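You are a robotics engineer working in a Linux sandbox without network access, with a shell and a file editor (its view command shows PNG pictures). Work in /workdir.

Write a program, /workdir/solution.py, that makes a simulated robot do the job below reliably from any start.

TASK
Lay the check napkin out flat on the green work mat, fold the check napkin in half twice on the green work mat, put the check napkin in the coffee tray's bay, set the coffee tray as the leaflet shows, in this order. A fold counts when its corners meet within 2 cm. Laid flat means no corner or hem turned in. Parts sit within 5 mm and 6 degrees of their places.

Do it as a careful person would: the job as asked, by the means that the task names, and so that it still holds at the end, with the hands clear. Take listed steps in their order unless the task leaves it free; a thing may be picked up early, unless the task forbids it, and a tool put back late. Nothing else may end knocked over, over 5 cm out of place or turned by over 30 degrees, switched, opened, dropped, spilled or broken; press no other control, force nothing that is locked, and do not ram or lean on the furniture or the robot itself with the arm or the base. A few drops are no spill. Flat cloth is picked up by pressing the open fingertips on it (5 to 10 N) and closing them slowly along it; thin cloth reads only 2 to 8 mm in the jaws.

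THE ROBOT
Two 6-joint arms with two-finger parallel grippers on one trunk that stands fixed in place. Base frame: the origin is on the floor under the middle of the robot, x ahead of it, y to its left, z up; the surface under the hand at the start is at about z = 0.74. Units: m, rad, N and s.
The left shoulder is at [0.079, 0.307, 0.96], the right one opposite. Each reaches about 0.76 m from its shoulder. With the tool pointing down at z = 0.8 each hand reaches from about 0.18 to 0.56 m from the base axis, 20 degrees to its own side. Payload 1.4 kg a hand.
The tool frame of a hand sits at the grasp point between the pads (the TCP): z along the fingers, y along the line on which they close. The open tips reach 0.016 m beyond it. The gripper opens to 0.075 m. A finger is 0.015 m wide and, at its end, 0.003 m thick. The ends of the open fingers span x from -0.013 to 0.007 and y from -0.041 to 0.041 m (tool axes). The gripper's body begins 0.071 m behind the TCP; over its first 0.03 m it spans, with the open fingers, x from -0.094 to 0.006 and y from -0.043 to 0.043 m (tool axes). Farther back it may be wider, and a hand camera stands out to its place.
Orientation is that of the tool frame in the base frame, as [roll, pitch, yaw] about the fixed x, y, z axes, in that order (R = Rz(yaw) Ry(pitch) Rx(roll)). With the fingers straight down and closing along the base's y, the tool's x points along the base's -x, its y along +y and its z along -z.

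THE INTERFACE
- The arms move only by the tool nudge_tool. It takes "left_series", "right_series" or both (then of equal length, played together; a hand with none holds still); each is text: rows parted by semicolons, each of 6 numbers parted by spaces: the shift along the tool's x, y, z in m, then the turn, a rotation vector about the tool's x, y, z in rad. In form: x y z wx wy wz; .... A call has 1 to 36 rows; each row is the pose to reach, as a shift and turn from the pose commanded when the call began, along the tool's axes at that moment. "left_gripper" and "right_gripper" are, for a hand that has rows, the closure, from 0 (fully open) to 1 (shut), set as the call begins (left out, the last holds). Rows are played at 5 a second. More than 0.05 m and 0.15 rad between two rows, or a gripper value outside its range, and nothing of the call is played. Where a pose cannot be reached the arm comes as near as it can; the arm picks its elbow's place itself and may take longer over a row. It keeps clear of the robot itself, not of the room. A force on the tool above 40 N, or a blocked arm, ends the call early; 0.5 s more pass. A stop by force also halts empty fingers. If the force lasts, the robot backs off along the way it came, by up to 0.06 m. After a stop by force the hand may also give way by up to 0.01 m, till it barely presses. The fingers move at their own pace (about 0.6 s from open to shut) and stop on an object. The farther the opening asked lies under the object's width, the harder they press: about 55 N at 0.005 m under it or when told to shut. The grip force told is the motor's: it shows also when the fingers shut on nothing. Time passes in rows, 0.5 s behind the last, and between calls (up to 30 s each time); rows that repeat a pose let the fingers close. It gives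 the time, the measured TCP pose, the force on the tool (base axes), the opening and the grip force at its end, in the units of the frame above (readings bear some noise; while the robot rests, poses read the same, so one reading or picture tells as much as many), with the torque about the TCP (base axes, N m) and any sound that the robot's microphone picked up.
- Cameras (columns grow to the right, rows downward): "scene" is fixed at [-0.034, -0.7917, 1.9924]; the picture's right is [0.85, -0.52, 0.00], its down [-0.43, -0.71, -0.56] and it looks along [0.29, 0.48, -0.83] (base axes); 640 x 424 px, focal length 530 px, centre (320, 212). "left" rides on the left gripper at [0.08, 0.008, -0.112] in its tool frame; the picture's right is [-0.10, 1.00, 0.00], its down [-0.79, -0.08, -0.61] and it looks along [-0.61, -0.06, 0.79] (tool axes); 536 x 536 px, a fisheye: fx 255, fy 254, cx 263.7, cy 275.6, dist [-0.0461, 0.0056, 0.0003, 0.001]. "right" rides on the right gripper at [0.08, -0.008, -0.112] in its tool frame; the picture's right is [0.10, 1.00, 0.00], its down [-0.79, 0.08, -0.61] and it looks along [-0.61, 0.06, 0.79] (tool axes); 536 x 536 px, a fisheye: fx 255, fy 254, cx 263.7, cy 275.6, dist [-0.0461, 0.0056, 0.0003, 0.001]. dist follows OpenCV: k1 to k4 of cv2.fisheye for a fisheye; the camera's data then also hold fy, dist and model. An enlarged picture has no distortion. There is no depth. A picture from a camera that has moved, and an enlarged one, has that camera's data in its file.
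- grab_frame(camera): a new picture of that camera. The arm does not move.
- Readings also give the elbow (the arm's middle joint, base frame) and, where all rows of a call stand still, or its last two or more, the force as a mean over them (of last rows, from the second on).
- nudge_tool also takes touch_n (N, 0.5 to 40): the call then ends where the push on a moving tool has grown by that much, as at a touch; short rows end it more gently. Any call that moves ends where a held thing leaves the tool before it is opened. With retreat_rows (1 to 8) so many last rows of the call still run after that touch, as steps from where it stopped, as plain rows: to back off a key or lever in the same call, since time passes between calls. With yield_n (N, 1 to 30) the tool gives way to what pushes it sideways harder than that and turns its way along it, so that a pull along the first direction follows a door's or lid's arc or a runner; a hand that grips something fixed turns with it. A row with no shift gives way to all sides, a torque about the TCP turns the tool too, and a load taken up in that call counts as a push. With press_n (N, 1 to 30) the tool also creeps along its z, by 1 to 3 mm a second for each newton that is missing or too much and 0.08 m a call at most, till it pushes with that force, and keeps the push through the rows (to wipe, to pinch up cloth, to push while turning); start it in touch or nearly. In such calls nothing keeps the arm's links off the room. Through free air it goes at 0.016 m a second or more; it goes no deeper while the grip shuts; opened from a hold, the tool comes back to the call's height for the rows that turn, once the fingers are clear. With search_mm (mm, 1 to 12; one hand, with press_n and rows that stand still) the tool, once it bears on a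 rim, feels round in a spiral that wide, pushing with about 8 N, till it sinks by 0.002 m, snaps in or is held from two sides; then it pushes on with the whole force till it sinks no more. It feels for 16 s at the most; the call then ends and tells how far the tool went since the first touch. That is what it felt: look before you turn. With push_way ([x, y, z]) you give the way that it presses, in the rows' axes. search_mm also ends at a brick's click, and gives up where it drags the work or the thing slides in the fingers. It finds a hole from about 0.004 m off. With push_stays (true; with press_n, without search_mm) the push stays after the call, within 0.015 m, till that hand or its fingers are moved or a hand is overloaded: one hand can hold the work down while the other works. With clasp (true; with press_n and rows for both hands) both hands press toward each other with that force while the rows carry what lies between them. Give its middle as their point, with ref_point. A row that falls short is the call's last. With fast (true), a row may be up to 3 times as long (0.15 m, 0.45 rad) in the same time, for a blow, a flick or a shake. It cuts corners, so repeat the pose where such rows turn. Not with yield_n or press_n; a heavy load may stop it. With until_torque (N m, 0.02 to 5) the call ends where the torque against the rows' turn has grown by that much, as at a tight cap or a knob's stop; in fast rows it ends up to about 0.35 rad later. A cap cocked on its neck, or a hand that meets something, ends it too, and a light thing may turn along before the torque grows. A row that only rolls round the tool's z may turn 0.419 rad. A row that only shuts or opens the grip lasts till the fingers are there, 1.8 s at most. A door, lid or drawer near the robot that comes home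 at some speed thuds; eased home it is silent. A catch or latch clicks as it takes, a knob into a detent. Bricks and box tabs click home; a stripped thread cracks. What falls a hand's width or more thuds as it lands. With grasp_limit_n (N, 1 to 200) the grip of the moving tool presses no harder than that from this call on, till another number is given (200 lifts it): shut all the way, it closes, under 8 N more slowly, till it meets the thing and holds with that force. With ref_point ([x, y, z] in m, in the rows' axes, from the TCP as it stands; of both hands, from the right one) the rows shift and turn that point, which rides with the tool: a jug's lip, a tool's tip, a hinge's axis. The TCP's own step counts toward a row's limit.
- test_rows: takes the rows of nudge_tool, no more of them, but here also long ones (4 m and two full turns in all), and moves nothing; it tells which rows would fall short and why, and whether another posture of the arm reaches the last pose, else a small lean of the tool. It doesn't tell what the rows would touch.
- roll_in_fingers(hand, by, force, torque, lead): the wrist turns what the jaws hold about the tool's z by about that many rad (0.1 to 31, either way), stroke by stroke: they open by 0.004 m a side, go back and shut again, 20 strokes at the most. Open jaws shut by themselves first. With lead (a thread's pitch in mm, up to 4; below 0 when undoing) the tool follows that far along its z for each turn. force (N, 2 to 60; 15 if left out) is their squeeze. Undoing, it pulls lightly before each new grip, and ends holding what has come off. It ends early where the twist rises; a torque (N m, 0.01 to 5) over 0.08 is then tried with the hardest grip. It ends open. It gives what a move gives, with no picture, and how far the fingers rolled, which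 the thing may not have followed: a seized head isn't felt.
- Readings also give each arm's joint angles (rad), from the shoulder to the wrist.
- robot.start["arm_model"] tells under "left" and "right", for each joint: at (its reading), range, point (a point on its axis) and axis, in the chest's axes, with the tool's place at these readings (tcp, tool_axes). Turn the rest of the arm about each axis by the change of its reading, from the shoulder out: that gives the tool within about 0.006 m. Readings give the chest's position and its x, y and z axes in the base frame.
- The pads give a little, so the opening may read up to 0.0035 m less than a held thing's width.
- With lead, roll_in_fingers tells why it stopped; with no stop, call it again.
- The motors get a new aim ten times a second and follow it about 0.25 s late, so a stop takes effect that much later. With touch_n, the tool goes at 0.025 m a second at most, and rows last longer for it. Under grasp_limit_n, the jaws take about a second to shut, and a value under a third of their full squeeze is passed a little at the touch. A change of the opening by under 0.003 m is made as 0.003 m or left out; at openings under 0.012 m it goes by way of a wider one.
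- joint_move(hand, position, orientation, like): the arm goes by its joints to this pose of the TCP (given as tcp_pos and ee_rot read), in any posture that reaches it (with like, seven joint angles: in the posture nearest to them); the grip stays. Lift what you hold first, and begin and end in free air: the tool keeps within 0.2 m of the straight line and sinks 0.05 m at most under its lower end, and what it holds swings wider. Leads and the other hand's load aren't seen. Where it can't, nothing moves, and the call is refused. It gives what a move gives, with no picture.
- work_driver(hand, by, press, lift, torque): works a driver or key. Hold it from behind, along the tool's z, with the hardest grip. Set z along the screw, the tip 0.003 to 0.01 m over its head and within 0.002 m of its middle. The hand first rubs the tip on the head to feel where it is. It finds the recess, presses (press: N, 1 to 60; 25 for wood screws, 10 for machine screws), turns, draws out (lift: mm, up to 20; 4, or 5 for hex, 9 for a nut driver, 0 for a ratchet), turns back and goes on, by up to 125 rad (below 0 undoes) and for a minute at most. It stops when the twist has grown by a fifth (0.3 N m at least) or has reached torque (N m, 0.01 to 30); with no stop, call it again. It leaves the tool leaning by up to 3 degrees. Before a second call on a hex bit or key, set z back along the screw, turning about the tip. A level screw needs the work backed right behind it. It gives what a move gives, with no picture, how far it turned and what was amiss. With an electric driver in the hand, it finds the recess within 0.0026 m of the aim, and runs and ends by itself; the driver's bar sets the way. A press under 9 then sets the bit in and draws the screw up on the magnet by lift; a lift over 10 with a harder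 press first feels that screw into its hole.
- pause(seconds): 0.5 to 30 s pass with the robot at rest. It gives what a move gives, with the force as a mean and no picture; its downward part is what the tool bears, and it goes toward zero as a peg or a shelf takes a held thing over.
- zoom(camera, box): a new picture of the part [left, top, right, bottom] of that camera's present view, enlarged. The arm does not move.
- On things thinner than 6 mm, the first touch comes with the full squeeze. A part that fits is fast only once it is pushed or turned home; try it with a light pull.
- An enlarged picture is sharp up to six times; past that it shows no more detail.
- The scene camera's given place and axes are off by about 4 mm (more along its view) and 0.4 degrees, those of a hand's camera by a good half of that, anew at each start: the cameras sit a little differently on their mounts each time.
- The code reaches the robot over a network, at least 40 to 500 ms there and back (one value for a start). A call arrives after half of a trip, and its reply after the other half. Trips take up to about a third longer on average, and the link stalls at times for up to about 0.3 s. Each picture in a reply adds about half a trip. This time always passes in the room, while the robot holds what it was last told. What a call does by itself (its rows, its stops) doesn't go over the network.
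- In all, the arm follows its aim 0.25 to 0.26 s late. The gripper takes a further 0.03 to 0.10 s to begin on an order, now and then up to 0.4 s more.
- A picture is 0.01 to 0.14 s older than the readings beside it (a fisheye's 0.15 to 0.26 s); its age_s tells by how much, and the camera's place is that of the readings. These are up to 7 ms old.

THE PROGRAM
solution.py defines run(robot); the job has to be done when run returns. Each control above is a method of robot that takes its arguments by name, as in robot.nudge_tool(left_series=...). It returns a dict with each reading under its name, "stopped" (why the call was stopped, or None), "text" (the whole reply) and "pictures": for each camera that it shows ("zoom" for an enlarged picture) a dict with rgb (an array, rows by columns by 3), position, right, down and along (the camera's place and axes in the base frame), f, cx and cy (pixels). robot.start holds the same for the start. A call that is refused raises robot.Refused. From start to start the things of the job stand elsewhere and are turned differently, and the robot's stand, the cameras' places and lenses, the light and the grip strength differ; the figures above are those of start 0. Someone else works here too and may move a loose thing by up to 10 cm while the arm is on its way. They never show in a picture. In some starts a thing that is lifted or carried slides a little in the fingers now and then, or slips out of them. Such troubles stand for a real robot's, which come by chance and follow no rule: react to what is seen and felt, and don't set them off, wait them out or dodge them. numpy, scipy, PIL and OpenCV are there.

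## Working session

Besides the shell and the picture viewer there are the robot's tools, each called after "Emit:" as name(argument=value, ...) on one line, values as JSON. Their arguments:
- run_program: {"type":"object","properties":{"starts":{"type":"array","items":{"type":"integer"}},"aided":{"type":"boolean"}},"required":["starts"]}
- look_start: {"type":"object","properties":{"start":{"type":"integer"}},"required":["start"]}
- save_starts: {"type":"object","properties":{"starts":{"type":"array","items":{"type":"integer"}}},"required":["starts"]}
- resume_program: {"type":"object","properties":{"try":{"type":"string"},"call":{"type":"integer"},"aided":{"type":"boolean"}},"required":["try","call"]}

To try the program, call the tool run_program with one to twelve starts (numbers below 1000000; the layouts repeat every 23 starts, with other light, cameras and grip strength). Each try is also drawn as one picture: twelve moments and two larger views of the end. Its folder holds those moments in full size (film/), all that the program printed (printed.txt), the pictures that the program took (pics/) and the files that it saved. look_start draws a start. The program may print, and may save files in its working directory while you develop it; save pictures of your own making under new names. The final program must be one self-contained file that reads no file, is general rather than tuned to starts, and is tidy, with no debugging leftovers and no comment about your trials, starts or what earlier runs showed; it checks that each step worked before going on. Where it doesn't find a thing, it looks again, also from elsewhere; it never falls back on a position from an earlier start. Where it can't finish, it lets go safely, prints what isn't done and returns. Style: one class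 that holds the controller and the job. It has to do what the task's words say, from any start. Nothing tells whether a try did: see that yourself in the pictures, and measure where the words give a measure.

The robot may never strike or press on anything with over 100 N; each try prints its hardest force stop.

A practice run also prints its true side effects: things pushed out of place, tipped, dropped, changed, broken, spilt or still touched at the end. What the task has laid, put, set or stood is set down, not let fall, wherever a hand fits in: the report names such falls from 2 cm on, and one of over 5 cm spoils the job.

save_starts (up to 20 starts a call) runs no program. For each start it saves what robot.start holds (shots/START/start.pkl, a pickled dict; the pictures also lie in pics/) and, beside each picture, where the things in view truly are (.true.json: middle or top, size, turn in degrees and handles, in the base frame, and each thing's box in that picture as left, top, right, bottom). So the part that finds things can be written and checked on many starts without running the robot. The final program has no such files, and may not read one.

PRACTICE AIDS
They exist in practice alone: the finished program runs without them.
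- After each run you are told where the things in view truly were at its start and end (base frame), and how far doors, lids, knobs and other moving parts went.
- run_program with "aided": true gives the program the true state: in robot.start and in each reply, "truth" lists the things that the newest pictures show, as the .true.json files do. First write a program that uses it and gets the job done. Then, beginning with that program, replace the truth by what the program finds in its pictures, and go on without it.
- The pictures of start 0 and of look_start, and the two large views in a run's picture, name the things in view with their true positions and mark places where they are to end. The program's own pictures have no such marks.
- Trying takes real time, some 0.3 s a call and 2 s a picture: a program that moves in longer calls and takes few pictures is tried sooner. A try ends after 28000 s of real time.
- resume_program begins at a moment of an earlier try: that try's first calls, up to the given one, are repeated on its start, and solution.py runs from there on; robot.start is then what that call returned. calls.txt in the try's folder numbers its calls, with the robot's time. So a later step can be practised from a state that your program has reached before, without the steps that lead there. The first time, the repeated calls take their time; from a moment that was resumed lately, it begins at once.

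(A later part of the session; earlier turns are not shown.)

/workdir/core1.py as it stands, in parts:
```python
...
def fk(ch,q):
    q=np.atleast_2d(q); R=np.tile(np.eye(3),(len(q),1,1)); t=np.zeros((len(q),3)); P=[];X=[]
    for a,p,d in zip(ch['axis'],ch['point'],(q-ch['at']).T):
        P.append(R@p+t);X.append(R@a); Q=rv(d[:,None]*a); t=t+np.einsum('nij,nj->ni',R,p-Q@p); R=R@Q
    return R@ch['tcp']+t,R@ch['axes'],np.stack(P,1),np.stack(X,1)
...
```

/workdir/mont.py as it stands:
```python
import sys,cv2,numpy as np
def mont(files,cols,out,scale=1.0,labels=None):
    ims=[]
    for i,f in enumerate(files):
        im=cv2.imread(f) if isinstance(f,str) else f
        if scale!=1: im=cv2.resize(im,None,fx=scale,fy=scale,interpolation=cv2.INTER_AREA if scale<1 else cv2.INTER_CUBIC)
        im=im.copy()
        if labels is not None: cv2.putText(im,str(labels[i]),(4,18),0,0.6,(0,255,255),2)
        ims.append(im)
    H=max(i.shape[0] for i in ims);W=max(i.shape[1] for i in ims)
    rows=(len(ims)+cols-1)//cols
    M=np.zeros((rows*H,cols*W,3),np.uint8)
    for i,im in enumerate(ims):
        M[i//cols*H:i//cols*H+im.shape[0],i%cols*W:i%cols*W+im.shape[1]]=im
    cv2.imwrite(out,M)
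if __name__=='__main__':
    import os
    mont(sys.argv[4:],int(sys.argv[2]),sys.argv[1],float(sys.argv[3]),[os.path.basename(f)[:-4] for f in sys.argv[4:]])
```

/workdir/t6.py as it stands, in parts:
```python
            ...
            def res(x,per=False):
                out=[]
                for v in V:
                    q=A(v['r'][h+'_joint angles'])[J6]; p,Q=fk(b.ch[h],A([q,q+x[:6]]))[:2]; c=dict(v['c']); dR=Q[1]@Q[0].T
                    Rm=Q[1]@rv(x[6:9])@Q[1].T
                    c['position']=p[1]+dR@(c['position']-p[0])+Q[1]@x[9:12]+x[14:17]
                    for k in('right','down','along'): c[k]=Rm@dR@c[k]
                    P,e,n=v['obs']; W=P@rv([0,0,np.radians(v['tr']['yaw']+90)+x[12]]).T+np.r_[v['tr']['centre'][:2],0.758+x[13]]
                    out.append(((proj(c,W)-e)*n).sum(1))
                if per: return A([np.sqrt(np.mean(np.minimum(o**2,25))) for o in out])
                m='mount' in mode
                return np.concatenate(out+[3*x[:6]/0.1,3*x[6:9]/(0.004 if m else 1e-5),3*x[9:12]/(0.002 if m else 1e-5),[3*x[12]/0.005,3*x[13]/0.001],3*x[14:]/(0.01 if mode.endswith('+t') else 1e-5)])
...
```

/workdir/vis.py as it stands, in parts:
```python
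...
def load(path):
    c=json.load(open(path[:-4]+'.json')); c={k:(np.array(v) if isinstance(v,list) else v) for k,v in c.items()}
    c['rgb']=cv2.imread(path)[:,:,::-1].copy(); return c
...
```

View /workdir/v/a.png

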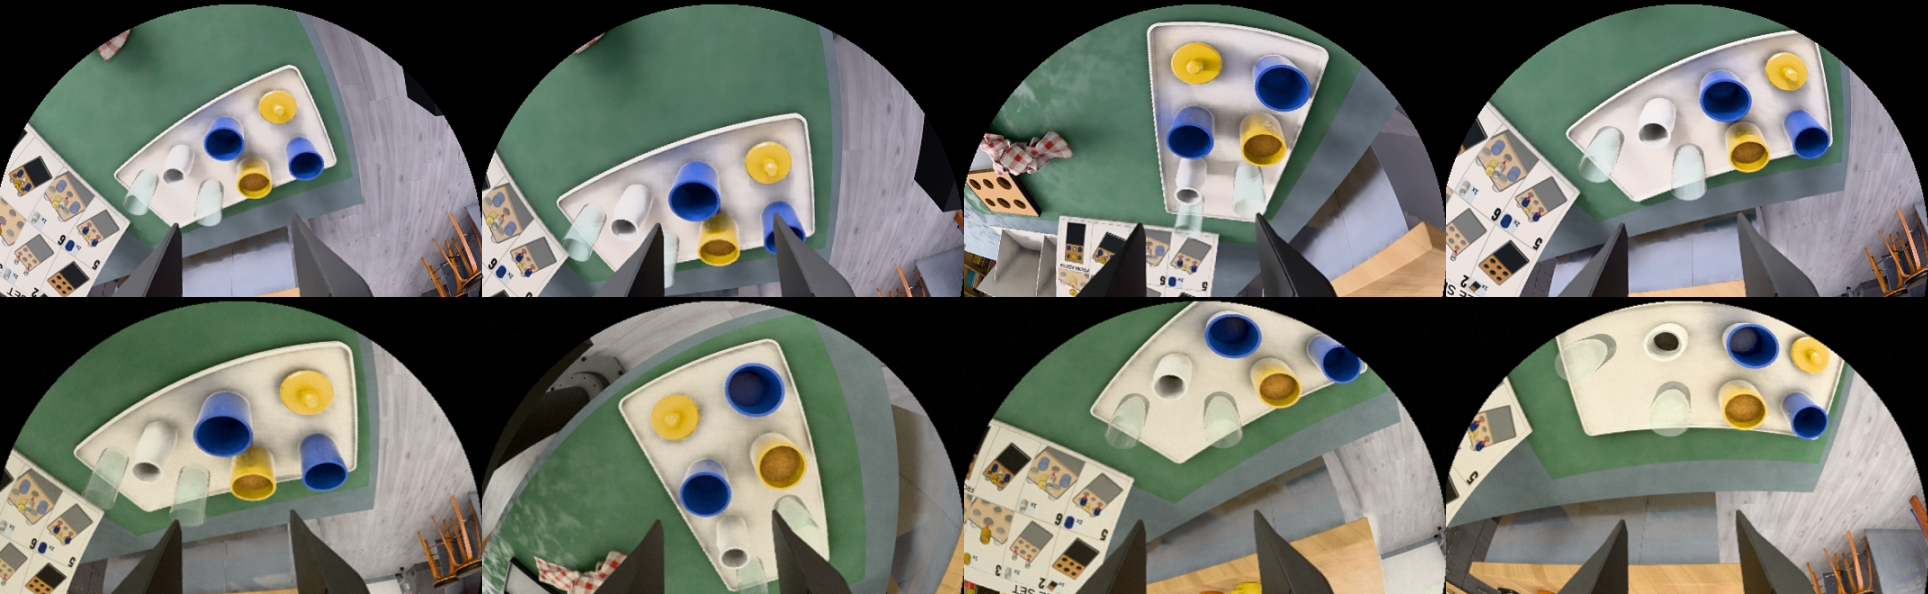

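```bash
mkdir -p /workdir/src; cd /workdir/src; cat > a_head.py <<'E'
"""Lay a napkin flat, fold it twice, put it in the coffee tray's bay and set the tray.

Lengths are in metres. Headings and leans given as plain numbers are in degrees. A hand's pose
is (place of the fingertips, tool axes), both in the base frame and corrected by the calibration.
"""
import cv2
import numpy as np
from scipy.ndimage import map_coordinates
from scipy.optimize import least_squares
from scipy.spatial.transform import Rotation

HANDS = ("left", "right")
SIDE = {"left": 1, "right": -1}
UP = np.array([0.0, 0.0, 1.0])
TABLE = 0.74
CLEAR = TABLE + 0.115           # fingertips at this height pass over everything on the mat
MAT_DEPTH = 0.51

# The arms.
TIP = 0.016                     # from the TCP to the fingertips
JAW = 0.075
JOINTS = [0, 1, 3, 4, 5, 6]     # the readings also list a joint that never moves
STIFFNESS = np.array([80.0, 80.0, 80.0, 10.0, 10.0, 10.0])
FRICTION_LAG = np.array([0.004, 0.013, 0.010, 0.008, 0.005, 0.007])

# The coffee tray, in its own frame: x from its middle toward the cork insert.
TRAY_HALF = np.array([0.215, 0.125])
BAY = -0.095
BAY_FLOOR = TABLE + 0.006
CORK_TOP = TABLE + 0.018
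CORK_SPAN = (0.020, 0.208, 0.118)
HOLES = {"far left": (0.155, 0.075, 0.023), "far middle": (0.155, 0.0, 0.028),
         "far right": (0.155, -0.075, 0.023), "near left": (0.065, 0.075, 0.026),
         "near middle": (0.065, 0.0, 0.022), "near right": (0.065, -0.075, 0.026)}
CROCKERY_HALF = np.array([0.18, 0.095])

E
cat > b_geom.py <<'E'

# ---------------------------------------------------------------- geometry

def rotation(vector):
    return Rotation.from_rotvec(vector).as_matrix()


def rotation_vector(matrix):
    return Rotation.from_matrix(matrix).as_rotvec()


def about_z(degrees):
    return rotation(np.multiply.outer(np.radians(degrees), UP))


def length(vector):
    return np.linalg.norm(vector, axis=-1)


def unit(vector):
    return vector / (length(vector)[..., None] + 1e-12)


def way(degrees):
    """The level unit vector with this heading."""
    return np.stack([np.cos(np.radians(degrees)), np.sin(np.radians(degrees))], -1)


def heading_of(vector):
    return np.degrees(np.arctan2(vector[..., 1], vector[..., 0]))


def wrap(degrees):
    return (degrees + 180) % 360 - 180


def at_height(place, z):
    place = np.asarray(place, float)[..., :2]
    return np.concatenate([place, np.zeros_like(place[..., :1]) + np.asarray(z)[..., None]], -1)


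def placed(pose, points):
    """Points of a thing's own frame in the base frame, for its pose (x, y, heading)."""
    return pose[:2] + np.asarray(points, float)[..., :2] @ about_z(pose[2])[:2, :2].T


def pointing(heading, lean=0.0):
    """Tool axes: fingers down, leaning ahead along the heading, closing level and across it."""
    return about_z(heading) @ rotation([0, -np.radians(lean), 0]) @ np.diag([-1.0, 1.0, -1.0])


def forward(arm, joints):
    """TCP, tool axes, joint points and joint axes as the motors read them, for rows of angles."""
    turn = np.tile(np.eye(3), (len(joints), 1, 1))
    shift = np.zeros((len(joints), 3))
    points, axes = [], []
    for axis, point, angle in zip(arm["axis"], arm["point"], (joints - arm["at"]).T):
        points.append(turn @ point + shift)
        axes.append(turn @ axis)
        step = rotation(angle[:, None] * axis)
        shift = shift + np.einsum("nij,nj->ni", turn, point - step @ point)
        turn = turn @ step
    return turn @ arm["tcp"] + shift, turn @ arm["axes"], np.stack(points, 1), np.stack(axes, 1)


def true_pose(arm, joints, error):
    """Fingertips, tool axes and Jacobian, given the wrist's three offsets and the TCP's shift."""
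    tcp, _, points, joint_axes = forward(arm, joints)
    axes = forward(arm, joints + np.r_[0, 0, 0, error[:3]])[1]
    swing = rotation(joints[:, :1] * arm["axis"][0])
    tip = tcp + swing @ error[3:] + TIP * axes[:, :, 2]
    return tip, axes, np.concatenate([np.cross(joint_axes, tip[:, None] - points), joint_axes], 2)


def inverse(arm, tips, axes):
    """Joint angles for rows of poses, and which of them the arm reaches with room to spare."""
    tips, axes = np.reshape(tips, (-1, 3)), np.reshape(axes, (-1, 3, 3))
    bearing = heading_of(tips - arm["point"][0])
    joints = np.tile([0, 0.5, 1.5, 0.8, 1.57, 0], (len(tips), 1))
    joints[:, 0] = np.radians(bearing) * arm["axis"][0, 2]
    roll = np.radians(wrap(heading_of(axes[:, :, 1]) - 90 - bearing))
    joints[:, 5] = -np.clip(roll, -2, 2) * np.sign(arm["axis"][5] @ arm["axes"][:, 2])
    weight = np.array([1, 1, 1, 0.2, 0.2, 0.2])
    for _ in range(14):
        tip, now, jacobian = true_pose(arm, joints, arm["error"])
        miss = np.c_[tips - tip, rotation_vector(axes @ now.transpose(0, 2, 1))] * weight
        if length(miss).max() < 3e-5:
            break
        jacobian = jacobian * weight
        normal = jacobian @ jacobian.transpose(0, 2, 1) + 1e-5 * np.eye(6)
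        step = np.linalg.solve(normal, jacobian @ miss[..., None])[..., 0]
        step *= np.minimum(1, 0.5 / (np.abs(step).max(1, keepdims=True) + 1e-9))
        joints = np.clip(joints + step, arm["low"], arm["high"])
    return joints, length(miss) < 4e-4


def leaning_inverse(arm, tips, axes):
    """As inverse, but the tool leans away from the shoulder as far as each pose needs."""
    joints, reached = inverse(arm, tips, axes)
    short = np.flatnonzero(~reached)
    if len(short):
        angles = np.radians(np.arange(3, 76, 3))
        across = unit(np.cross(tips[short] - arm["point"][0], UP))
        leans = rotation((across[:, None] * angles[:, None]).reshape(-1, 3))
        found, good = inverse(arm, np.repeat(tips[short], len(angles), 0),
                              leans @ np.repeat(axes[short], len(angles), 0))
        good = good.reshape(len(short), -1)
        joints[short] = found.reshape(len(short), -1, 6)[np.arange(len(short)), good.argmax(1)]
        reached[short] = good.any(1)
    return joints, reached


# ---------------------------------------------------------------- pictures

def project(view, points):
    """Pixels (column, row) of points; far outside the picture where the lens can't see them."""
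    local = (np.asarray(points, float) - view["position"]) @ view["axes"].T
    radius = np.hypot(local[..., 0], local[..., 1]) + 1e-12
    angle = np.arctan2(radius, local[..., 2])
    if "dist" in view:
        spread = angle * np.polyval(np.r_[view["dist"][::-1], 1], angle ** 2)
        spread = np.where(spread < 0.98 * len(view["rgb"]) / 2 / view["f"], spread, 50)
    else:
        spread = np.tan(np.minimum(angle, 1.5))
    focal = np.array([view["f"], view.get("fy", view["f"])])
    return local[..., :2] * (spread / radius)[..., None] * focal + [view["cx"], view["cy"]]


def sample(image, pixels):
    return map_coordinates(image, np.moveaxis(pixels, -1, 0)[::-1], order=1)


def shifted(view, change, pivot):
    """The view with its camera turned about the pivot by change[:3] and moved by change[3:]."""
    turn = rotation(change[:3])
    return {**view, "axes": view["axes"] @ turn.T,
            "position": pivot + turn @ (view["position"] - pivot) + change[3:]}


def grid(middle, half, cell):
    """Level places round a middle; x grows with the row and y with the column."""
    xs, ys = (np.arange(-round(h / cell), round(h / cell) + 1) * cell for h in np.ones(2) * half)
    return np.stack(np.meshgrid(xs + middle[0], ys + middle[1], indexing="ij"), -1)


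def from_above(view, places, z):
    """The colours that the view shows at a grid of places on one level; black where unseen."""
    pixels = project(view, at_height(places, z)).astype(np.float32)
    return cv2.remap(view["rgb"], pixels, None, cv2.INTER_LINEAR).astype(np.float32)


def tints(rgb):
    """Red and blue against green, as logarithms: they change little with the light's strength."""
    logs = np.log(rgb.astype(np.float32) + 8)
    return logs[..., 0] - logs[..., 1], logs[..., 2] - logs[..., 1]


def best_match(image, places, pattern, half, headings):
    """Score and pose (x, y, heading) at which a pattern, a function of own places, fits best."""
    cell = places[1, 0, 0] - places[0, 0, 0]
    own = grid((0, 0), half, cell)
    best = (-1.0, None)
    for heading in headings:
        value = pattern(own @ about_z(heading)[:2, :2])
        known = ~np.isnan(value)
        value = np.where(known, value - np.nanmean(value), 0).astype(np.float32)
        mask = known.astype(np.float32)
        total, squares, product = (cv2.filter2D(a, -1, b, borderType=cv2.BORDER_CONSTANT) for a, b
                                   in ((image, mask), (image ** 2, mask), (image, value)))
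        spread = np.maximum(squares - total ** 2 / mask.sum(), 0.01 * mask.sum() * image.var())
        score = product / np.sqrt(spread * (value ** 2).sum() + 1e-9)
        peak = np.unravel_index(score.argmax(), score.shape)
        if score[peak] > best[0]:
            best = (score[peak], np.r_[places[peak], heading])
    return best


def edge_profiles(image, view, points, outward, reach):
    """Each outline point's pixel, the picture's direction across it, and the values that way."""
    pixels = project(view, points)
    along = project(view, points + 1e-3 * np.cross(outward, UP)) - pixels
    across = unit(along[:, ::-1] * [1, -1])
    across *= np.sign(((project(view, points + 1e-3 * outward) - pixels) * across).sum(1))[:, None]
    offsets = np.arange(-reach, reach + 0.01, 0.25)
    return pixels, across, offsets, sample(image, pixels[:, None] + offsets[:, None] * across[:, None])

E
cat > c_tray.py <<'E'

# ---------------------------------------------------------------- finding the trays and the mat

def cork_pattern(own):
    """One on the cork and zero in its holes and round it, with the cork's middle as origin."""
    near, far, half = CORK_SPAN
    x, y = own[..., 0] + (near + far) / 2, own[..., 1]
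    beyond = np.maximum(np.maximum(near - x, x - far), np.abs(y) - half)
    value = beyond < 0
    for hole_x, hole_y, radius in HOLES.values():
        value &= np.hypot(x - hole_x, y - hole_y) > 0.9 * radius
    return np.where(beyond < 0.016, value, np.nan)


def cork_outline():
    """Points on the holes' rims and on the cork's free edge, and the way off the cork at each."""
    ring = way(np.arange(0, 360, 12))
    points = [np.array(hole[:2]) + hole[2] * ring for hole in HOLES.values()]
    across = np.arange(-0.105, 0.106, 0.0075)
    points.append(np.c_[np.full_like(across, CORK_SPAN[0]), across])
    return np.vstack(points), np.vstack([-ring] * len(HOLES) + [np.tile([-1, 0], (len(across), 1))])


def search_cork(view, middle, half, headings):
    """Score and rough pose of the coffee tray near a place."""
    places = grid(middle, np.asarray(half) + 0.16, 0.005)
    rgb = from_above(view, places, CORK_TOP)
    warmth = np.clip((rgb[..., 0] - rgb[..., 2]) / (rgb[..., 0] + 60), 0, 0.35)
    score, pose = best_match(warmth * (tints(rgb)[0] < 0.5), places, cork_pattern, 0.175, headings)
    return score, np.r_[placed(pose, [-np.mean(CORK_SPAN[:2]), 0]), pose[2]]


def fit_cork(view, tray, pivot, leeway):
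    """The camera's change that lays the cork's outline on its edges, its covariance, the share
    of the outline that was found, and the median miss in pixels."""
    own, outward = cork_outline()
    points = at_height(placed(tray, own), CORK_TOP)
    outward = at_height(outward, 0.0) @ about_z(tray[2]).T
    image = np.clip(view["rgb"][..., 0] - 0.6 * view["rgb"][..., 2], 0, None)
    scale = view["f"] / length(points.mean(0) - view["position"])
    change = np.zeros(6)
    for reach in (0.009, 0.006, 0.004, 0.002, 0.001):
        pixels, across, offsets, values = edge_profiles(
            image, shifted(view, change, pivot), points, outward, max(reach * scale, 1.5) + 1.5)
        level = np.percentile(values[:, 0], 80)
        fall = values[:, :-4] - values[:, 4:]
        edge = (fall[:, 1:-1] >= fall[:, :-2]) & (fall[:, 1:-1] > fall[:, 2:])
        edge &= (fall[:, 1:-1] > 0.06 * level) & (values[:, :-6] > 0.65 * level)
        seen = edge.any(1)
        if seen.mean() < 0.15:
            return change, np.eye(6), 0.0, np.inf
        edges = (pixels + offsets[3:-3][edge.argmax(1)][:, None] * across)[seen]

        def misses(change):
            off = project(shifted(view, change, pivot), points[seen]) - edges
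            return np.r_[(off * across[seen]).sum(1), change / leeway]

        fit = least_squares(misses, change, loss="cauchy", f_scale=1.0, x_scale=leeway, max_nfev=15)
        change = fit.x
    miss = np.abs(fit.fun[:-6])
    return change, np.linalg.inv(fit.jac.T @ fit.jac), (miss < 1).sum() / len(seen), np.median(miss)


def greenness(rgb):
    red, blue = tints(rgb)
    return np.clip(np.minimum(-(red + blue) / 2, -2 * red), 0, 0.2)


def crockery_pattern(own):
    beyond = (np.abs(own) - CROCKERY_HALF).max(-1)
    return np.where(beyond < 0.025, beyond > 0, np.nan)


def survey_mat(views):
    """The x of the mat's near edge, and the crockery tray's pose and score."""
    places = grid((0.5, 0.1), (0.45, 0.65), 0.005)
    green = np.max([greenness(from_above(view, places, TABLE + 0.003)) for view in views], 0)
    middle = green[:, np.abs(places[0, :, 1] - 0.05) < 0.35]
    profile = np.percentile(middle, 70, axis=1)
    rise = np.convolve(profile, np.r_[np.ones(4), -np.ones(4)], "same")
    rise[places[:, 0, 0] > 0.45] = 0
    near = places[rise.argmax(), 0, 0] - 0.0025
    on_mat = (places[..., 0] > near) & (places[..., 0] < near + MAT_DEPTH)
    white = np.max([from_above(view, places, TABLE + 0.003).min(-1) for view in views], 0)
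    lure = np.where(on_mat, green + 0.1 * (1 - np.minimum(white / 160, 1)), 0.15).astype(np.float32)
    score, crockery = best_match(lure, places, crockery_pattern, 0.24, np.arange(-30, 31, 3))
    return near, crockery, score

E
cat > k_motion.py <<'E'

class Trouble(Exception):
    """A step did not work."""


class CoffeeJob:
    """Controls the two arms and does the job."""

    def __init__(self, robot):
        self.robot = robot
        self.reply = robot.start
        self.arms = {hand: self.make_arm(hand) for hand in HANDS}
        self.goal = {}
        self.sightings = []     # of the cork insert; the calibration rests on them
        self.trays = []         # each pose in which the coffee tray was seen, the present one last
        self.tray_moved = True
        self.mat_edge = None
        self.crockery = None
        for hand in HANDS:
            self.take_reading_as_goal(hand)

    # ------------------------------------------------------------ moving

    def make_arm(self, hand):
        model, chest = self.reply["arm_model"][hand], np.array(self.reply["chest position"])
        limits = np.array(model["range"])[JOINTS]
        return {"at": np.array(model["at"])[JOINTS], "axis": unit(np.array(model["axis"])[JOINTS]),
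                "point": np.array(model["point"])[JOINTS] + chest, "tcp": model["tcp"] + chest,
                "axes": Rotation.from_matrix(np.transpose(model["tool_axes"])).as_matrix(),
                "low": limits[:, 0] + [0.1, 0.1, 0.45, 0.1, 0.1, 0.06],
                "high": limits[:, 1] - [0.1, 0.1, 0.1, 0.07, 0.1, 0.06], "error": np.zeros(6)}

    def shoulder(self, hand):
        return self.arms[hand]["point"][0, :2]

    def reading(self, hand):
        """Joint angles, TCP and tool axes as the motors tell them."""
        return (np.array(self.reply[f"{hand}_joint angles"])[JOINTS],
                np.array(self.reply[f"{hand}_tcp_pos"]),
                Rotation.from_euler("xyz", self.reply[f"{hand}_ee_rot"]).as_matrix())

    def corrected(self, hand, reading, error):
        joints, tcp, axes = reading
        model_tcp, model_axes = forward(self.arms[hand], joints[None])[:2]
        tip, true_axes, _ = true_pose(self.arms[hand], joints[None], error)
        return tip[0] + tcp - model_tcp[0], true_axes[0] @ model_axes[0].T @ axes

    def pose(self, hand):
        return self.corrected(hand, self.reading(hand), self.arms[hand]["error"])

    def width(self, hand):
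        return self.reply[f"{hand}_grip_width"]

    def take_reading_as_goal(self, hand):
        joints, tcp, axes = self.reading(hand)
        self.arms[hand].update(joints=joints, sent=joints, aim=(tcp, axes), lag=np.zeros(6))
        self.goal[hand] = self.pose(hand)

    def move(self, paths, pace=0.045, hold=0, opening=None, push=None, **options):
        """Lead hands through poses, in step with each other. Paths maps a hand to one pose or to
        a list; opening maps a hand to its jaws' width; push to a force that it ends with."""
        paths = {h: path if isinstance(path, list) else [path] for h, path in paths.items()}
        rows = {hand: [self.goal[hand]] for hand in paths}
        for targets in zip(*paths.values()):
            legs = [(rows[hand][-1], target) for hand, target in zip(paths, targets)]
            turns = [rotation_vector(start[1].T @ end[1]) for start, end in legs]
            count = int(np.ceil(max(1, *(length(end[0] - start[0]) / pace for start, end in legs),
                                    *(length(turn) / 0.13 for turn in turns))))
            for hand, (start, end), turn in zip(paths, legs, turns):
                rows[hand] += [(start[0] + share * (end[0] - start[0]), start[1] @ rotation(share * turn))
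                               for share in np.arange(1, count + 1) / count]
        plans = {hand: leaning_inverse(self.arms[hand], *map(np.array, zip(*rows[hand][1:])))
                 for hand in paths}
        if not all(reached.all() for _, reached in plans.values()):
            raise Trouble("a pose is out of reach")
        series = {}
        for hand, (joints, _) in plans.items():
            arm, series[hand] = self.arms[hand], []
            for row in joints:
                arm["lag"] = np.clip(arm["lag"] + row - arm["joints"], -FRICTION_LAG, FRICTION_LAG)
                arm["joints"] = row
                series[hand].append(row + arm["lag"])
            if push and hand in push:
                jacobian = true_pose(arm, joints[-1:], arm["error"])[2][0]
                bend = jacobian[:, :3] @ push[hand] / STIFFNESS
                series[hand] += [series[hand][-1] + share * bend for share in (0.5, 1.0)]
            self.goal[hand] = rows[hand][-1]
        count = max(map(len, series.values())) + hold
        self.play({hand: joints + joints[-1:] * (count - len(joints))
                   for hand, joints in series.items()}, opening, **options)

    def play(self, series, opening=None, **options):
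        """Send rows of joint angles as tool poses, within the limits of a row and of a call."""
        knots = {h: np.array([self.arms[h]["sent"], *rows]) for h, rows in series.items()}
        needs = []
        for hand, joints in knots.items():
            tcp, axes = forward(self.arms[hand], joints)[:2]
            needs += [length(np.diff(tcp, axis=0)) / 0.047,
                      length(rotation_vector(axes[:-1].transpose(0, 2, 1) @ axes[1:])) / 0.142]
        counts = np.maximum(np.ceil(np.max(needs, 0)), 1).astype(int)
        fine = {hand: np.vstack([np.linspace(a, b, n + 1)[1:] for a, b, n in zip(q, q[1:], counts)])
                for hand, q in knots.items()}
        for hand, width in (opening or {}).items():
            options[f"{hand}_gripper"] = float(np.clip(1 - width / JAW, 0, 1))
        for first in range(0, counts.sum(), 36):
            for hand, joints in fine.items():
                arm, joints = self.arms[hand], joints[first:first + 36]
                tcp, axes = forward(arm, joints)[:2]
                start, frame = arm["aim"]
                rows = np.c_[(tcp - start) @ frame, rotation_vector(frame.T @ axes)]
                options[f"{hand}_series"] = ";".join(" ".join(f"{v:.6f}" for v in row) for row in rows)
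                arm.update(sent=joints[-1], aim=(tcp[-1], axes[-1]))
            self.reply = self.robot.nudge_tool(**options)
            if self.reply["stopped"] or any("out of reach" in key for key in self.reply):
                for hand in series:
                    self.take_reading_as_goal(hand)
                raise Trouble(self.reply["stopped"] or "an arm fell short")

    def jaws(self, opening, rows=1, **options):
        self.play({hand: [self.arms[hand]["sent"]] * rows for hand in opening}, opening, **options)

    def settle(self, hands, within=0.002, tries=3):
        """Work against the joints' friction till the fingertips stand over their goals."""
        for _ in range(tries):
            series = {}
            for hand in hands:
                arm, (tip, axes) = self.arms[hand], self.pose(hand)
                want, want_axes, jacobian = (x[0] for x in true_pose(arm, arm["joints"][None], arm["error"]))
                if length((want - tip) * [1, 1, 0.4]) > within:
                    miss = np.linalg.solve(jacobian.T, np.r_[want - tip, rotation_vector(want_axes @ axes.T)])
                    trail = (arm["sent"] - arm["joints"] + miss) * np.sign(miss)
                    lag = np.sign(miss) * np.clip(trail, 0.7 * FRICTION_LAG, 3 * FRICTION_LAG)
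                    arm["lag"] = np.where(np.abs(miss) > 0.002, lag, arm["sent"] - arm["joints"])
                    series[hand] = [arm["joints"] + arm["lag"]]
            if not series:
                return
            self.play(series)

    def raised(self, hand, z=CLEAR):
        tip, axes = self.goal[hand]
        return at_height(tip, max(tip[2], z)), axes

    def travel(self, targets, height=CLEAR, **options):
        """Go up, across and down to poses."""
        self.move({hand: [self.raised(hand, height), (at_height(tip, max(tip[2], height)), axes), (tip, axes)]
                   for hand, (tip, axes) in targets.items()}, **options)

    def parked(self, hand):
        return at_height(self.shoulder(hand) + 0.24 * way(35 * SIDE[hand]), 0.97), pointing(20 * SIDE[hand], 10)

    def stance(self, hand, place, headings, heights=(TABLE, CLEAR), lean_cost=0.7, most_lean=45):
        """The cheapest (heading, lean) in which the hand reaches a place at these heights, or None.
        Headings holds (heading, cost) pairs."""
        bearing = heading_of(place[:2] - self.shoulder(hand))
        options = sorted((cost + lean_cost * lean + 0.1 * abs(wrap(heading - bearing)), wrap(heading), lean)
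                         for heading, cost in headings if abs(wrap(heading - bearing)) < 108
                         for lean in range(0, most_lean + 1, 5))
        if not options:
            return None
        axes = np.array([pointing(heading, lean) for _, heading, lean in options])
        good = np.all([inverse(self.arms[hand], np.tile(at_height(place, z), (len(axes), 1)), axes)[1]
                       for z in heights], 0)
        return options[good.argmax()][1:] if good.any() else None

    # ------------------------------------------------------------ looking

    def look(self, camera):
        """A new view; a hand camera's place is corrected by the calibration."""
        picture = self.robot.grab_frame(camera=camera)["pictures"][camera]
        view = {**picture, "camera": camera,
                "axes": np.array([picture[axis] for axis in ("right", "down", "along")])}
        if camera == "scene":
            return view
        view["reading"] = _, tcp, axes = self.reading(camera)
        view["mount"] = (view["position"] - tcp) @ axes - [0, 0, TIP], view["axes"] @ axes
        return self.calibrated(view)

    def calibrated(self, view):
        hand = view["camera"]
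        if hand == "scene":
            return view
        tip, axes = self.corrected(hand, view["reading"], self.arms[hand]["error"])
        return {**view, "hand": (tip, axes), "position": tip + axes @ view["mount"][0],
                "axes": view["mount"][1] @ axes.T}

    def viewpoint(self, hand, place, z=1.03, back=0.10, turn=0.0):
        """A pose from which the hand's camera sees a place clear of the fingers."""
        offset = place[:2] - self.shoulder(hand)
        reach = np.clip(length(offset) - back, 0.2, 0.42)
        lean = 20 + 60 * max(0, length(offset) - back - reach)
        return (at_height(self.shoulder(hand) + reach * unit(offset), z),
                pointing(heading_of(offset) + turn, min(lean, 35)))

    @property
    def tray(self):
        return self.trays[-1]

    def cork_middle(self):
        return placed(self.tray, [np.mean(CORK_SPAN[:2]), 0])

    def sight_tray(self, view, guess=None):
        """Find the cork insert in a view and add that to the calibration. Gives the coffee tray's
        pose as found and the view with its camera fitted to that pose, or None."""
        camera = view["camera"]
        if guess is None and self.trays:
            guess = self.tray
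        if guess is None:
            area = (0.65, -0.2), (0.2, 0.35), np.arange(-48, 49, 4)
        else:
            area = placed(guess, [np.mean(CORK_SPAN[:2]), 0]), (0.13, 0.13), guess[2] + np.arange(-32, 33, 4)
        known = camera == "scene" or any(s["camera"] == camera for s in self.sightings)
        trials = [view] if known else [shifted(view, np.r_[np.radians(tilt) * view["axes"][0], 0, 0, 0],
                                               view["hand"][0]) for tilt in (-8, -4, 0, 4, 8)]
        (score, tray), trial = max(((search_cork(t, *area), t) for t in trials), key=lambda r: r[0][0])
        if score < 0.4:
            return None
        if camera == "scene":
            pivot, frame = at_height(tray, CORK_TOP), np.eye(3)
            leeway, noise = [0.002, 0.002, 0.1, 0.03, 0.03, 0.001], [1, 1, 0.008, 0.01, 0.01, 1]
        else:
            pivot, frame = view["hand"][0], trial["axes"].T @ view["mount"][1]
            leeway, noise = [0.03 if known else 0.1] * 2 + [0.1, 0.03, 0.03, 0.015], [0.008] * 3 + [0.002] * 3
        change, covariance, share, miss = fit_cork(trial, tray, pivot, np.array(leeway))
        if share < 0.33 or miss > 0.5:
            return None
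        if not self.trays or (known and (length(tray[:2] - self.tray[:2]) > 0.035
                                         or abs(tray[2] - self.tray[2]) > 8)):
            self.tray_moved = True
        if self.tray_moved:
            self.trays.append(tray)
            self.tray_moved = False
        back = about_z(tray[2]).T
        self.sightings.append({
            "camera": camera, "reading": view.get("reading", (pivot, frame)), "tray": len(self.trays) - 1,
            "place": back @ (pivot + change[3:] - at_height(tray, 0.0)),
            "axes": back @ rotation(change[:3]) @ frame,
            "weight": np.linalg.cholesky(np.linalg.inv(4 * covariance + np.diag(np.square(noise)))).T})
        self.calibrate()
        return tray, shifted(trial, change, pivot)

    def calibrate(self):
        """Fit both arms' errors and the coffee tray's poses to the sightings."""
        spread = np.tile([0.07, 0.05, 0.09, 0.006, 0.006, 0.006], 2)

        def misses(state):
            errors = dict(zip(HANDS, state[:12].reshape(2, 6)))
            out = [state[:12] / spread]
            for seen in self.sightings:
                tray, camera = state[12:].reshape(-1, 3)[seen["tray"]], seen["camera"]
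                place, axes = (seen["reading"] if camera == "scene"
                               else self.corrected(camera, seen["reading"], errors[camera]))
                turn = about_z(tray[2])
                out.append(seen["weight"] @ np.r_[rotation_vector(turn @ seen["axes"] @ axes.T),
                                                  turn @ seen["place"] + at_height(tray, 0.0) - place])
            return np.concatenate(out)

        start = np.concatenate([self.arms[hand]["error"] for hand in HANDS] + self.trays)
        scale = np.r_[spread, [0.01, 0.01, 2] * len(self.trays)]
        state = least_squares(misses, start, loss="soft_l1", f_scale=2, x_scale=scale, max_nfev=5).x
        self.trays = list(state[12:].reshape(-1, 3))
        for hand, error in zip(HANDS, state[:12].reshape(2, 6)):
            self.arms[hand]["error"] = error

    def survey(self):
        """Find the coffee tray, the mat and the crockery tray, and calibrate both hands."""
        self.travel({hand: self.parked(hand) for hand in HANDS}, opening=dict.fromkeys(HANDS, JAW))
        views = [self.look("scene")]
        self.sight_tray(views[0])
        for hand, other in (("right", "left"), ("left", "right")):
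            for attempt, (z, back, turn) in enumerate(((0.98, 0.14, 15), (0.92, 0.10, -15), (1.04, 0.18, 0),
                                                       (0.98, 0.04, 0), (1.04, 0.24, -25))):
                place = self.cork_middle() if self.trays else np.array([0.65, -0.4 + 0.1 * attempt])
                self.travel({hand: self.viewpoint(hand, place, z, back, turn), other: self.parked(other)}, hold=1)
                views.append(self.look(hand))
                self.sight_tray(views[-1])
                if sum(seen["camera"] == hand for seen in self.sightings) == 2:
                    break
            else:
                raise Trouble(f"the {hand} hand's camera doesn't find the coffee tray")
        for place in ((0.42, 0.25), (0.42, 0.45), (0.5, 0.1)):
            self.travel({"left": self.viewpoint("left", np.array(place))}, hold=1)
            views.append(self.look("left"))
            self.mat_edge, self.crockery, score = survey_mat([self.calibrated(view) for view in views])
            if score > 0.6:
                return
        raise Trouble("the crockery tray isn't found")

    # ------------------------------------------------------------ sliding the coffee tray

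    def find_tray(self, hand, guess=None):
        for z, back, turn in ((0.96, 0.12, 0), (1.04, 0.16, 20), (1.04, 0.08, -20)):
            cork = placed(self.tray if guess is None else guess, [np.mean(CORK_SPAN[:2]), 0])
            self.travel({hand: self.viewpoint(hand, cork, z, back, turn)}, hold=1)
            if self.sight_tray(self.look(hand), guess) or self.sight_tray(self.look("scene"), guess):
                return
        raise Trouble("the coffee tray isn't found")

    def rim_grip(self, poses):
        """A place on the bay's rim and the tool's axes, both in the tray's frame, by which the
        right hand can lead the tray through these poses."""
        grips = [((x, side * 0.1215), 0) for x in (-0.06, -0.11, -0.16) for side in (-1, 1)]
        grips += [((-0.2115, 0.0), turn) for turn in (90, -90)]
        for lean in (0, 10, 20, 30):
            for place, turn in grips:
                tips = [at_height(placed(pose, place), z) for pose in poses for z in (TABLE + 0.008, CLEAR)]
                axes = [pointing(pose[2] + turn, lean) for pose in poses for _ in range(2)]
                if min(tip[0] for tip in tips) > 0.2 and inverse(self.arms["right"], tips, axes)[1].all():
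                    return np.array(place), pointing(turn, lean)
        raise Trouble("the coffee tray's rim is out of reach")

    def slide_tray(self, target, within=0.02):
        """Slide the coffee tray over the table by its rim to a pose."""
        hand = "right"
        for _ in range(4):
            if length(self.tray[:2] - target[:2]) < within and abs(self.tray[2] - target[2]) < 8:
                return
            nearer = min(self.tray[0], target[0])
            route = [np.r_[nearer, self.tray[1:]], np.r_[nearer, target[1:]], target]
            place, axes = self.rim_grip([self.tray] + route)

            def on_rim(pose, z=TABLE + 0.0095):
                return at_height(placed(pose, place), z), about_z(pose[2]) @ axes

            self.travel({hand: on_rim(self.tray, TABLE + 0.07), "left": self.parked("left")},
                        opening={hand: 0.036}, hold=1)
            planned = self.tray
            self.sight_tray(self.look(hand))
            if length(self.tray[:2] - planned[:2]) > 0.02:
                continue
            self.move({hand: [on_rim(self.tray, TABLE + 0.04), on_rim(self.tray)]}, pace=0.02)
            self.settle([hand], within=0.003, tries=2)
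            self.jaws({hand: 0}, grasp_limit_n=200)
            if 0.003 < self.width(hand) < 0.012:
                start = self.tray
                steps = np.vstack([np.linspace(a, b, 6)[1:] for a, b in zip([start] + route, route)
                                   if length((b - a) * [1, 1, 0.002]) > 0.005])
                self.move({hand: [on_rim(pose) for pose in steps]}, pace=0.025)
                guess = target
            else:
                guess = self.tray
            self.jaws({hand: 0.03})
            self.tray_moved = True
            self.find_tray(hand, guess)
        raise Trouble("the coffee tray doesn't go where it should")
E
cat > dev.py <<'E'

import pickle, time
np.set_printoptions(precision=4,suppress=True,linewidth=170)
A=np.array
class Tap:
    def __init__(s,robot,job): s.r=robot; s.job=job; s.start=robot.start; s.Refused=getattr(robot,'Refused',Exception); s.n=0
    def __getattr__(s,name):
        def f(**k):
            r=getattr(s.r,name)(**k); s.n+=1
            if r.get('truth') is not None: s.job.truth=r['truth']
            return r
        return f
class Dev(CoffeeJob):
    def __init__(s,robot):
        s.logf=open('log.txt','w'); s.t0=time.time(); s.truth=robot.start.get('truth'); s.nv=0
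        CoffeeJob.__init__(s,Tap(robot,s))
    def pr(s,*a): print(*a,file=s.logf,flush=True)
    def play(s,series,opening=None,**o):
        import sys
        f=sys._getframe(1); names=[]
        while f and len(names)<3:
            if f.f_code.co_name not in('move','travel','<lambda>'): names.append(f.f_code.co_name)
            f=f.f_back
        try: CoffeeJob.play(s,series,opening,**o)
        except Trouble as e:
            s.pr('TROUBLE',e,[(k,v) for k,v in s.reply.items() if 'out of reach' in k]); raise
        finally:
            for h in series:
                p,R=s.pose(h)
                s.pr(' ','<'.join(names[:2]),'c%d'%s.robot.n,'t',s.reply['clock'],int(time.time()-s.t0),h[0],p.round(3),'err',((p-s.goal[h][0])*1000).round(0),'F',s.reply[h+'_contact_force'],'w',s.width(h),s.reply[h+'_grip_force'])
    def look(s,camera):
        v=CoffeeJob.look(s,camera); s.nv+=1
        import sys
        d={k:x for k,x in v.items() if k!='rgb'}; d['truth']=s.truth; d['by']=sys._getframe(1).f_code.co_name; d['png']=cv2.imencode('.png',v['rgb'])[1]; d['widths']={h:s.width(h) for h in HANDS}; d['poses']={h:s.pose(h) for h in HANDS}
        pickle.dump(d,open('view%03d.pkl'%s.nv,'wb')); s.pr('  view',s.nv,camera,d['by'])
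        return v
    def sight_tray(s,view,guess=None):
        t=time.process_time(); r=CoffeeJob.sight_tray(s,view,guess)
        s.pr('SIGHT',view['camera'],None if r is None else s.tray.round(4),len(s.trays),[np.r_[np.degrees(s.arms[h]['error'][:3]),1000*s.arms[h]['error'][3:]].round(1) for h in HANDS],'cpu %.1f'%(time.process_time()-t)); return r
    def thing(s,n):
        t=s.truth['things'] if isinstance(s.truth,dict) else s.truth
        return [x for x in t if x['name']==n][0]
    def nap(s,tag=''):
        n=s.thing('check napkin'); s.pr('NAP',tag,n['own_corners'],n['lies_open'],n['top_z']); return np.array(n['own_corners'])
E
cd ..; cat > lib.py <<'E'
import glob,pickle,json
src=''.join(open(f).read() for f in sorted(glob.glob('/workdir/src/?_*.py')))
exec(src)
np.set_printoptions(precision=4,suppress=True,linewidth=170)
from mont import mont
A=np.array
def loadview(f):
    d=pickle.load(open(f,'rb')); d['rgb']=cv2.imdecode(d.pop('png'),1); return d
def things(st): return json.load(open(f'/workdir/shots/{st%23}/pics/000_scene.true.json'))['things']
def thing(t,n):
    t=t['things'] if isinstance(t,dict) else t
    r=[x for x in t if x['name']==n]; return r[0] if r else None
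class Fake:
    def __init__(s,st): s.start=pickle.load(open(f'/workdir/shots/{st}/start.pkl','rb'))
    def grab_frame(s,camera): return s.start
E
cat > t8.py <<'E'
from lib import *
import time
for st in range(23):
    j=CoffeeJob(Fake(st)); T=things(st); tr=thing(T,'coffee tray'); ck=thing(T,'crockery tray'); o=[]
    t=time.time(); V=[j.look(c) for c in('scene','right','left')]
    for v in V[:2]:
        r=j.sight_tray(v); o.append(None if r is None else ((j.tray-[*tr['centre'][:2],tr['yaw']+90])*[1000,1000,1]).round(1))
    near,c,s=survey_mat(V[:1])
    print(st,o,np.degrees(j.arms['right']['error'][:3]).round(1),'mat %.0f'%(1000*(near-(thing(T,'check napkin')['own_corners'][1][0]+.031-.255))),((c-[*ck['centre'][:2],ck['yaw']+90])*[1000,1000,1]).round(0),'%.2f'%s,'%.1fs'%(time.time()-t))
E
python3 t8.py
```

```text
0 [array([ 5.4,  4.1, -0. ]), None] [0. 0. 0.] mat 3 [ 140. -574.   19.] 0.63 0.9s
1 [None, None] [0. 0. 0.] mat 8 [13. 13.  1.] 0.78 1.5s
2 [None, array([ 7.9, 14.6,  6.7])] [-5.9  0.4 -0.5] mat -3 [-4.  9.  1.] 0.85 1.6s
3 [None, None] [0. 0. 0.] mat 3 [ 7. -8.  0.] 0.80 1.3s
4 [array([10.5, -7.9,  0.8]), None] [0. 0. 0.] mat 8 [ 7. -5.  0.] 0.84 0.8s
5 [array([ 8.2, -4.2,  0.8]), None] [0. 0. 0.] mat 68 [12. -3.  1.] 0.73 0.8s
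6 [None, None] [0. 0. 0.] mat -13 [-11.   3.   1.] 0.90 1.5s
7 [array([-14.4,  -3. ,   0.5]), array([-11.7,  -0.6,   0.2])] [ 3.6  1.3 -1.1] mat -12 [ -8. -11.  -1.] 0.78 1.1s
8 [array([ 1.5,  5.9, -0.2]), None] [0. 0. 0.] mat 47 [3. 3. 1.] 0.80 0.7s
9 [array([-1.4, 11.7,  0. ]), array([0.8, 6. , 0.1])] [-0.8  0.4 -1.7] mat 3 [6. 2. 0.] 0.79 0.8s
10 [array([9.4, 8.4, 0.5]), None] [0. 0. 0.] mat 7 [ 4.  4. -1.] 0.84 1.0s
11 [array([ 9.9, -6.7, -0.6]), None] [0. 0. 0.] mat 8 [10. -6.  1.] 0.81 1.0s
12 [array([-8.5,  7.2,  0.1]), array([-0.8, -0.2,  0.2])] [-1.7  1.6  2. ] mat 18 [  66. -599.   -1.] 0.63 0.8s
13 [array([ 4.4, -5.8,  0.2]), None] [0. 0. 0.] mat 42 [ 6. -7. -1.] 0.80 0.8s
14 [array([ 2.2, 19.9, -0. ]), array([ 5.1, 20.3, -0.1])] [ 1.3  0.5 -0.8] mat -8 [ 5. 32.  5.] 0.64 0.8s
15 [None, None] [0. 0. 0.] mat 3 [ 9. 19.  3.] 0.76 1.2s
16 [array([  4. , -11.1,  -0. ]), array([ 0.5, -8.2, -0.6])] [ 3.6  1.6 -5. ] mat 3 [ 4. -7. -1.] 0.80 0.9s
17 [None, None] [0. 0. 0.] mat -4 [ -2. -10.  -1.] 0.77 1.2s
18 [None, None] [0. 0. 0.] mat -3 [4. 5. 1.] 0.78 1.2s
19 [array([18.9, -1.9, -0.4]), None] [0. 0. 0.] mat 13 [19.  0. -1.] 0.83 0.9s
20 [None, None] [0. 0. 0.] mat -8 [-4.  5.  0.] 0.82 1.6s
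21 [array([  9.2, -12.9,   0.1]), array([ 4.1, -5.4, -0.3])] [3.7 3.1 4. ] mat 8 [  9. -11.   0.] 0.82 1.1s
22 [None, None] [0. 0. 0.] mat 3 [6. 5. 0.] 0.76 1.6s
```

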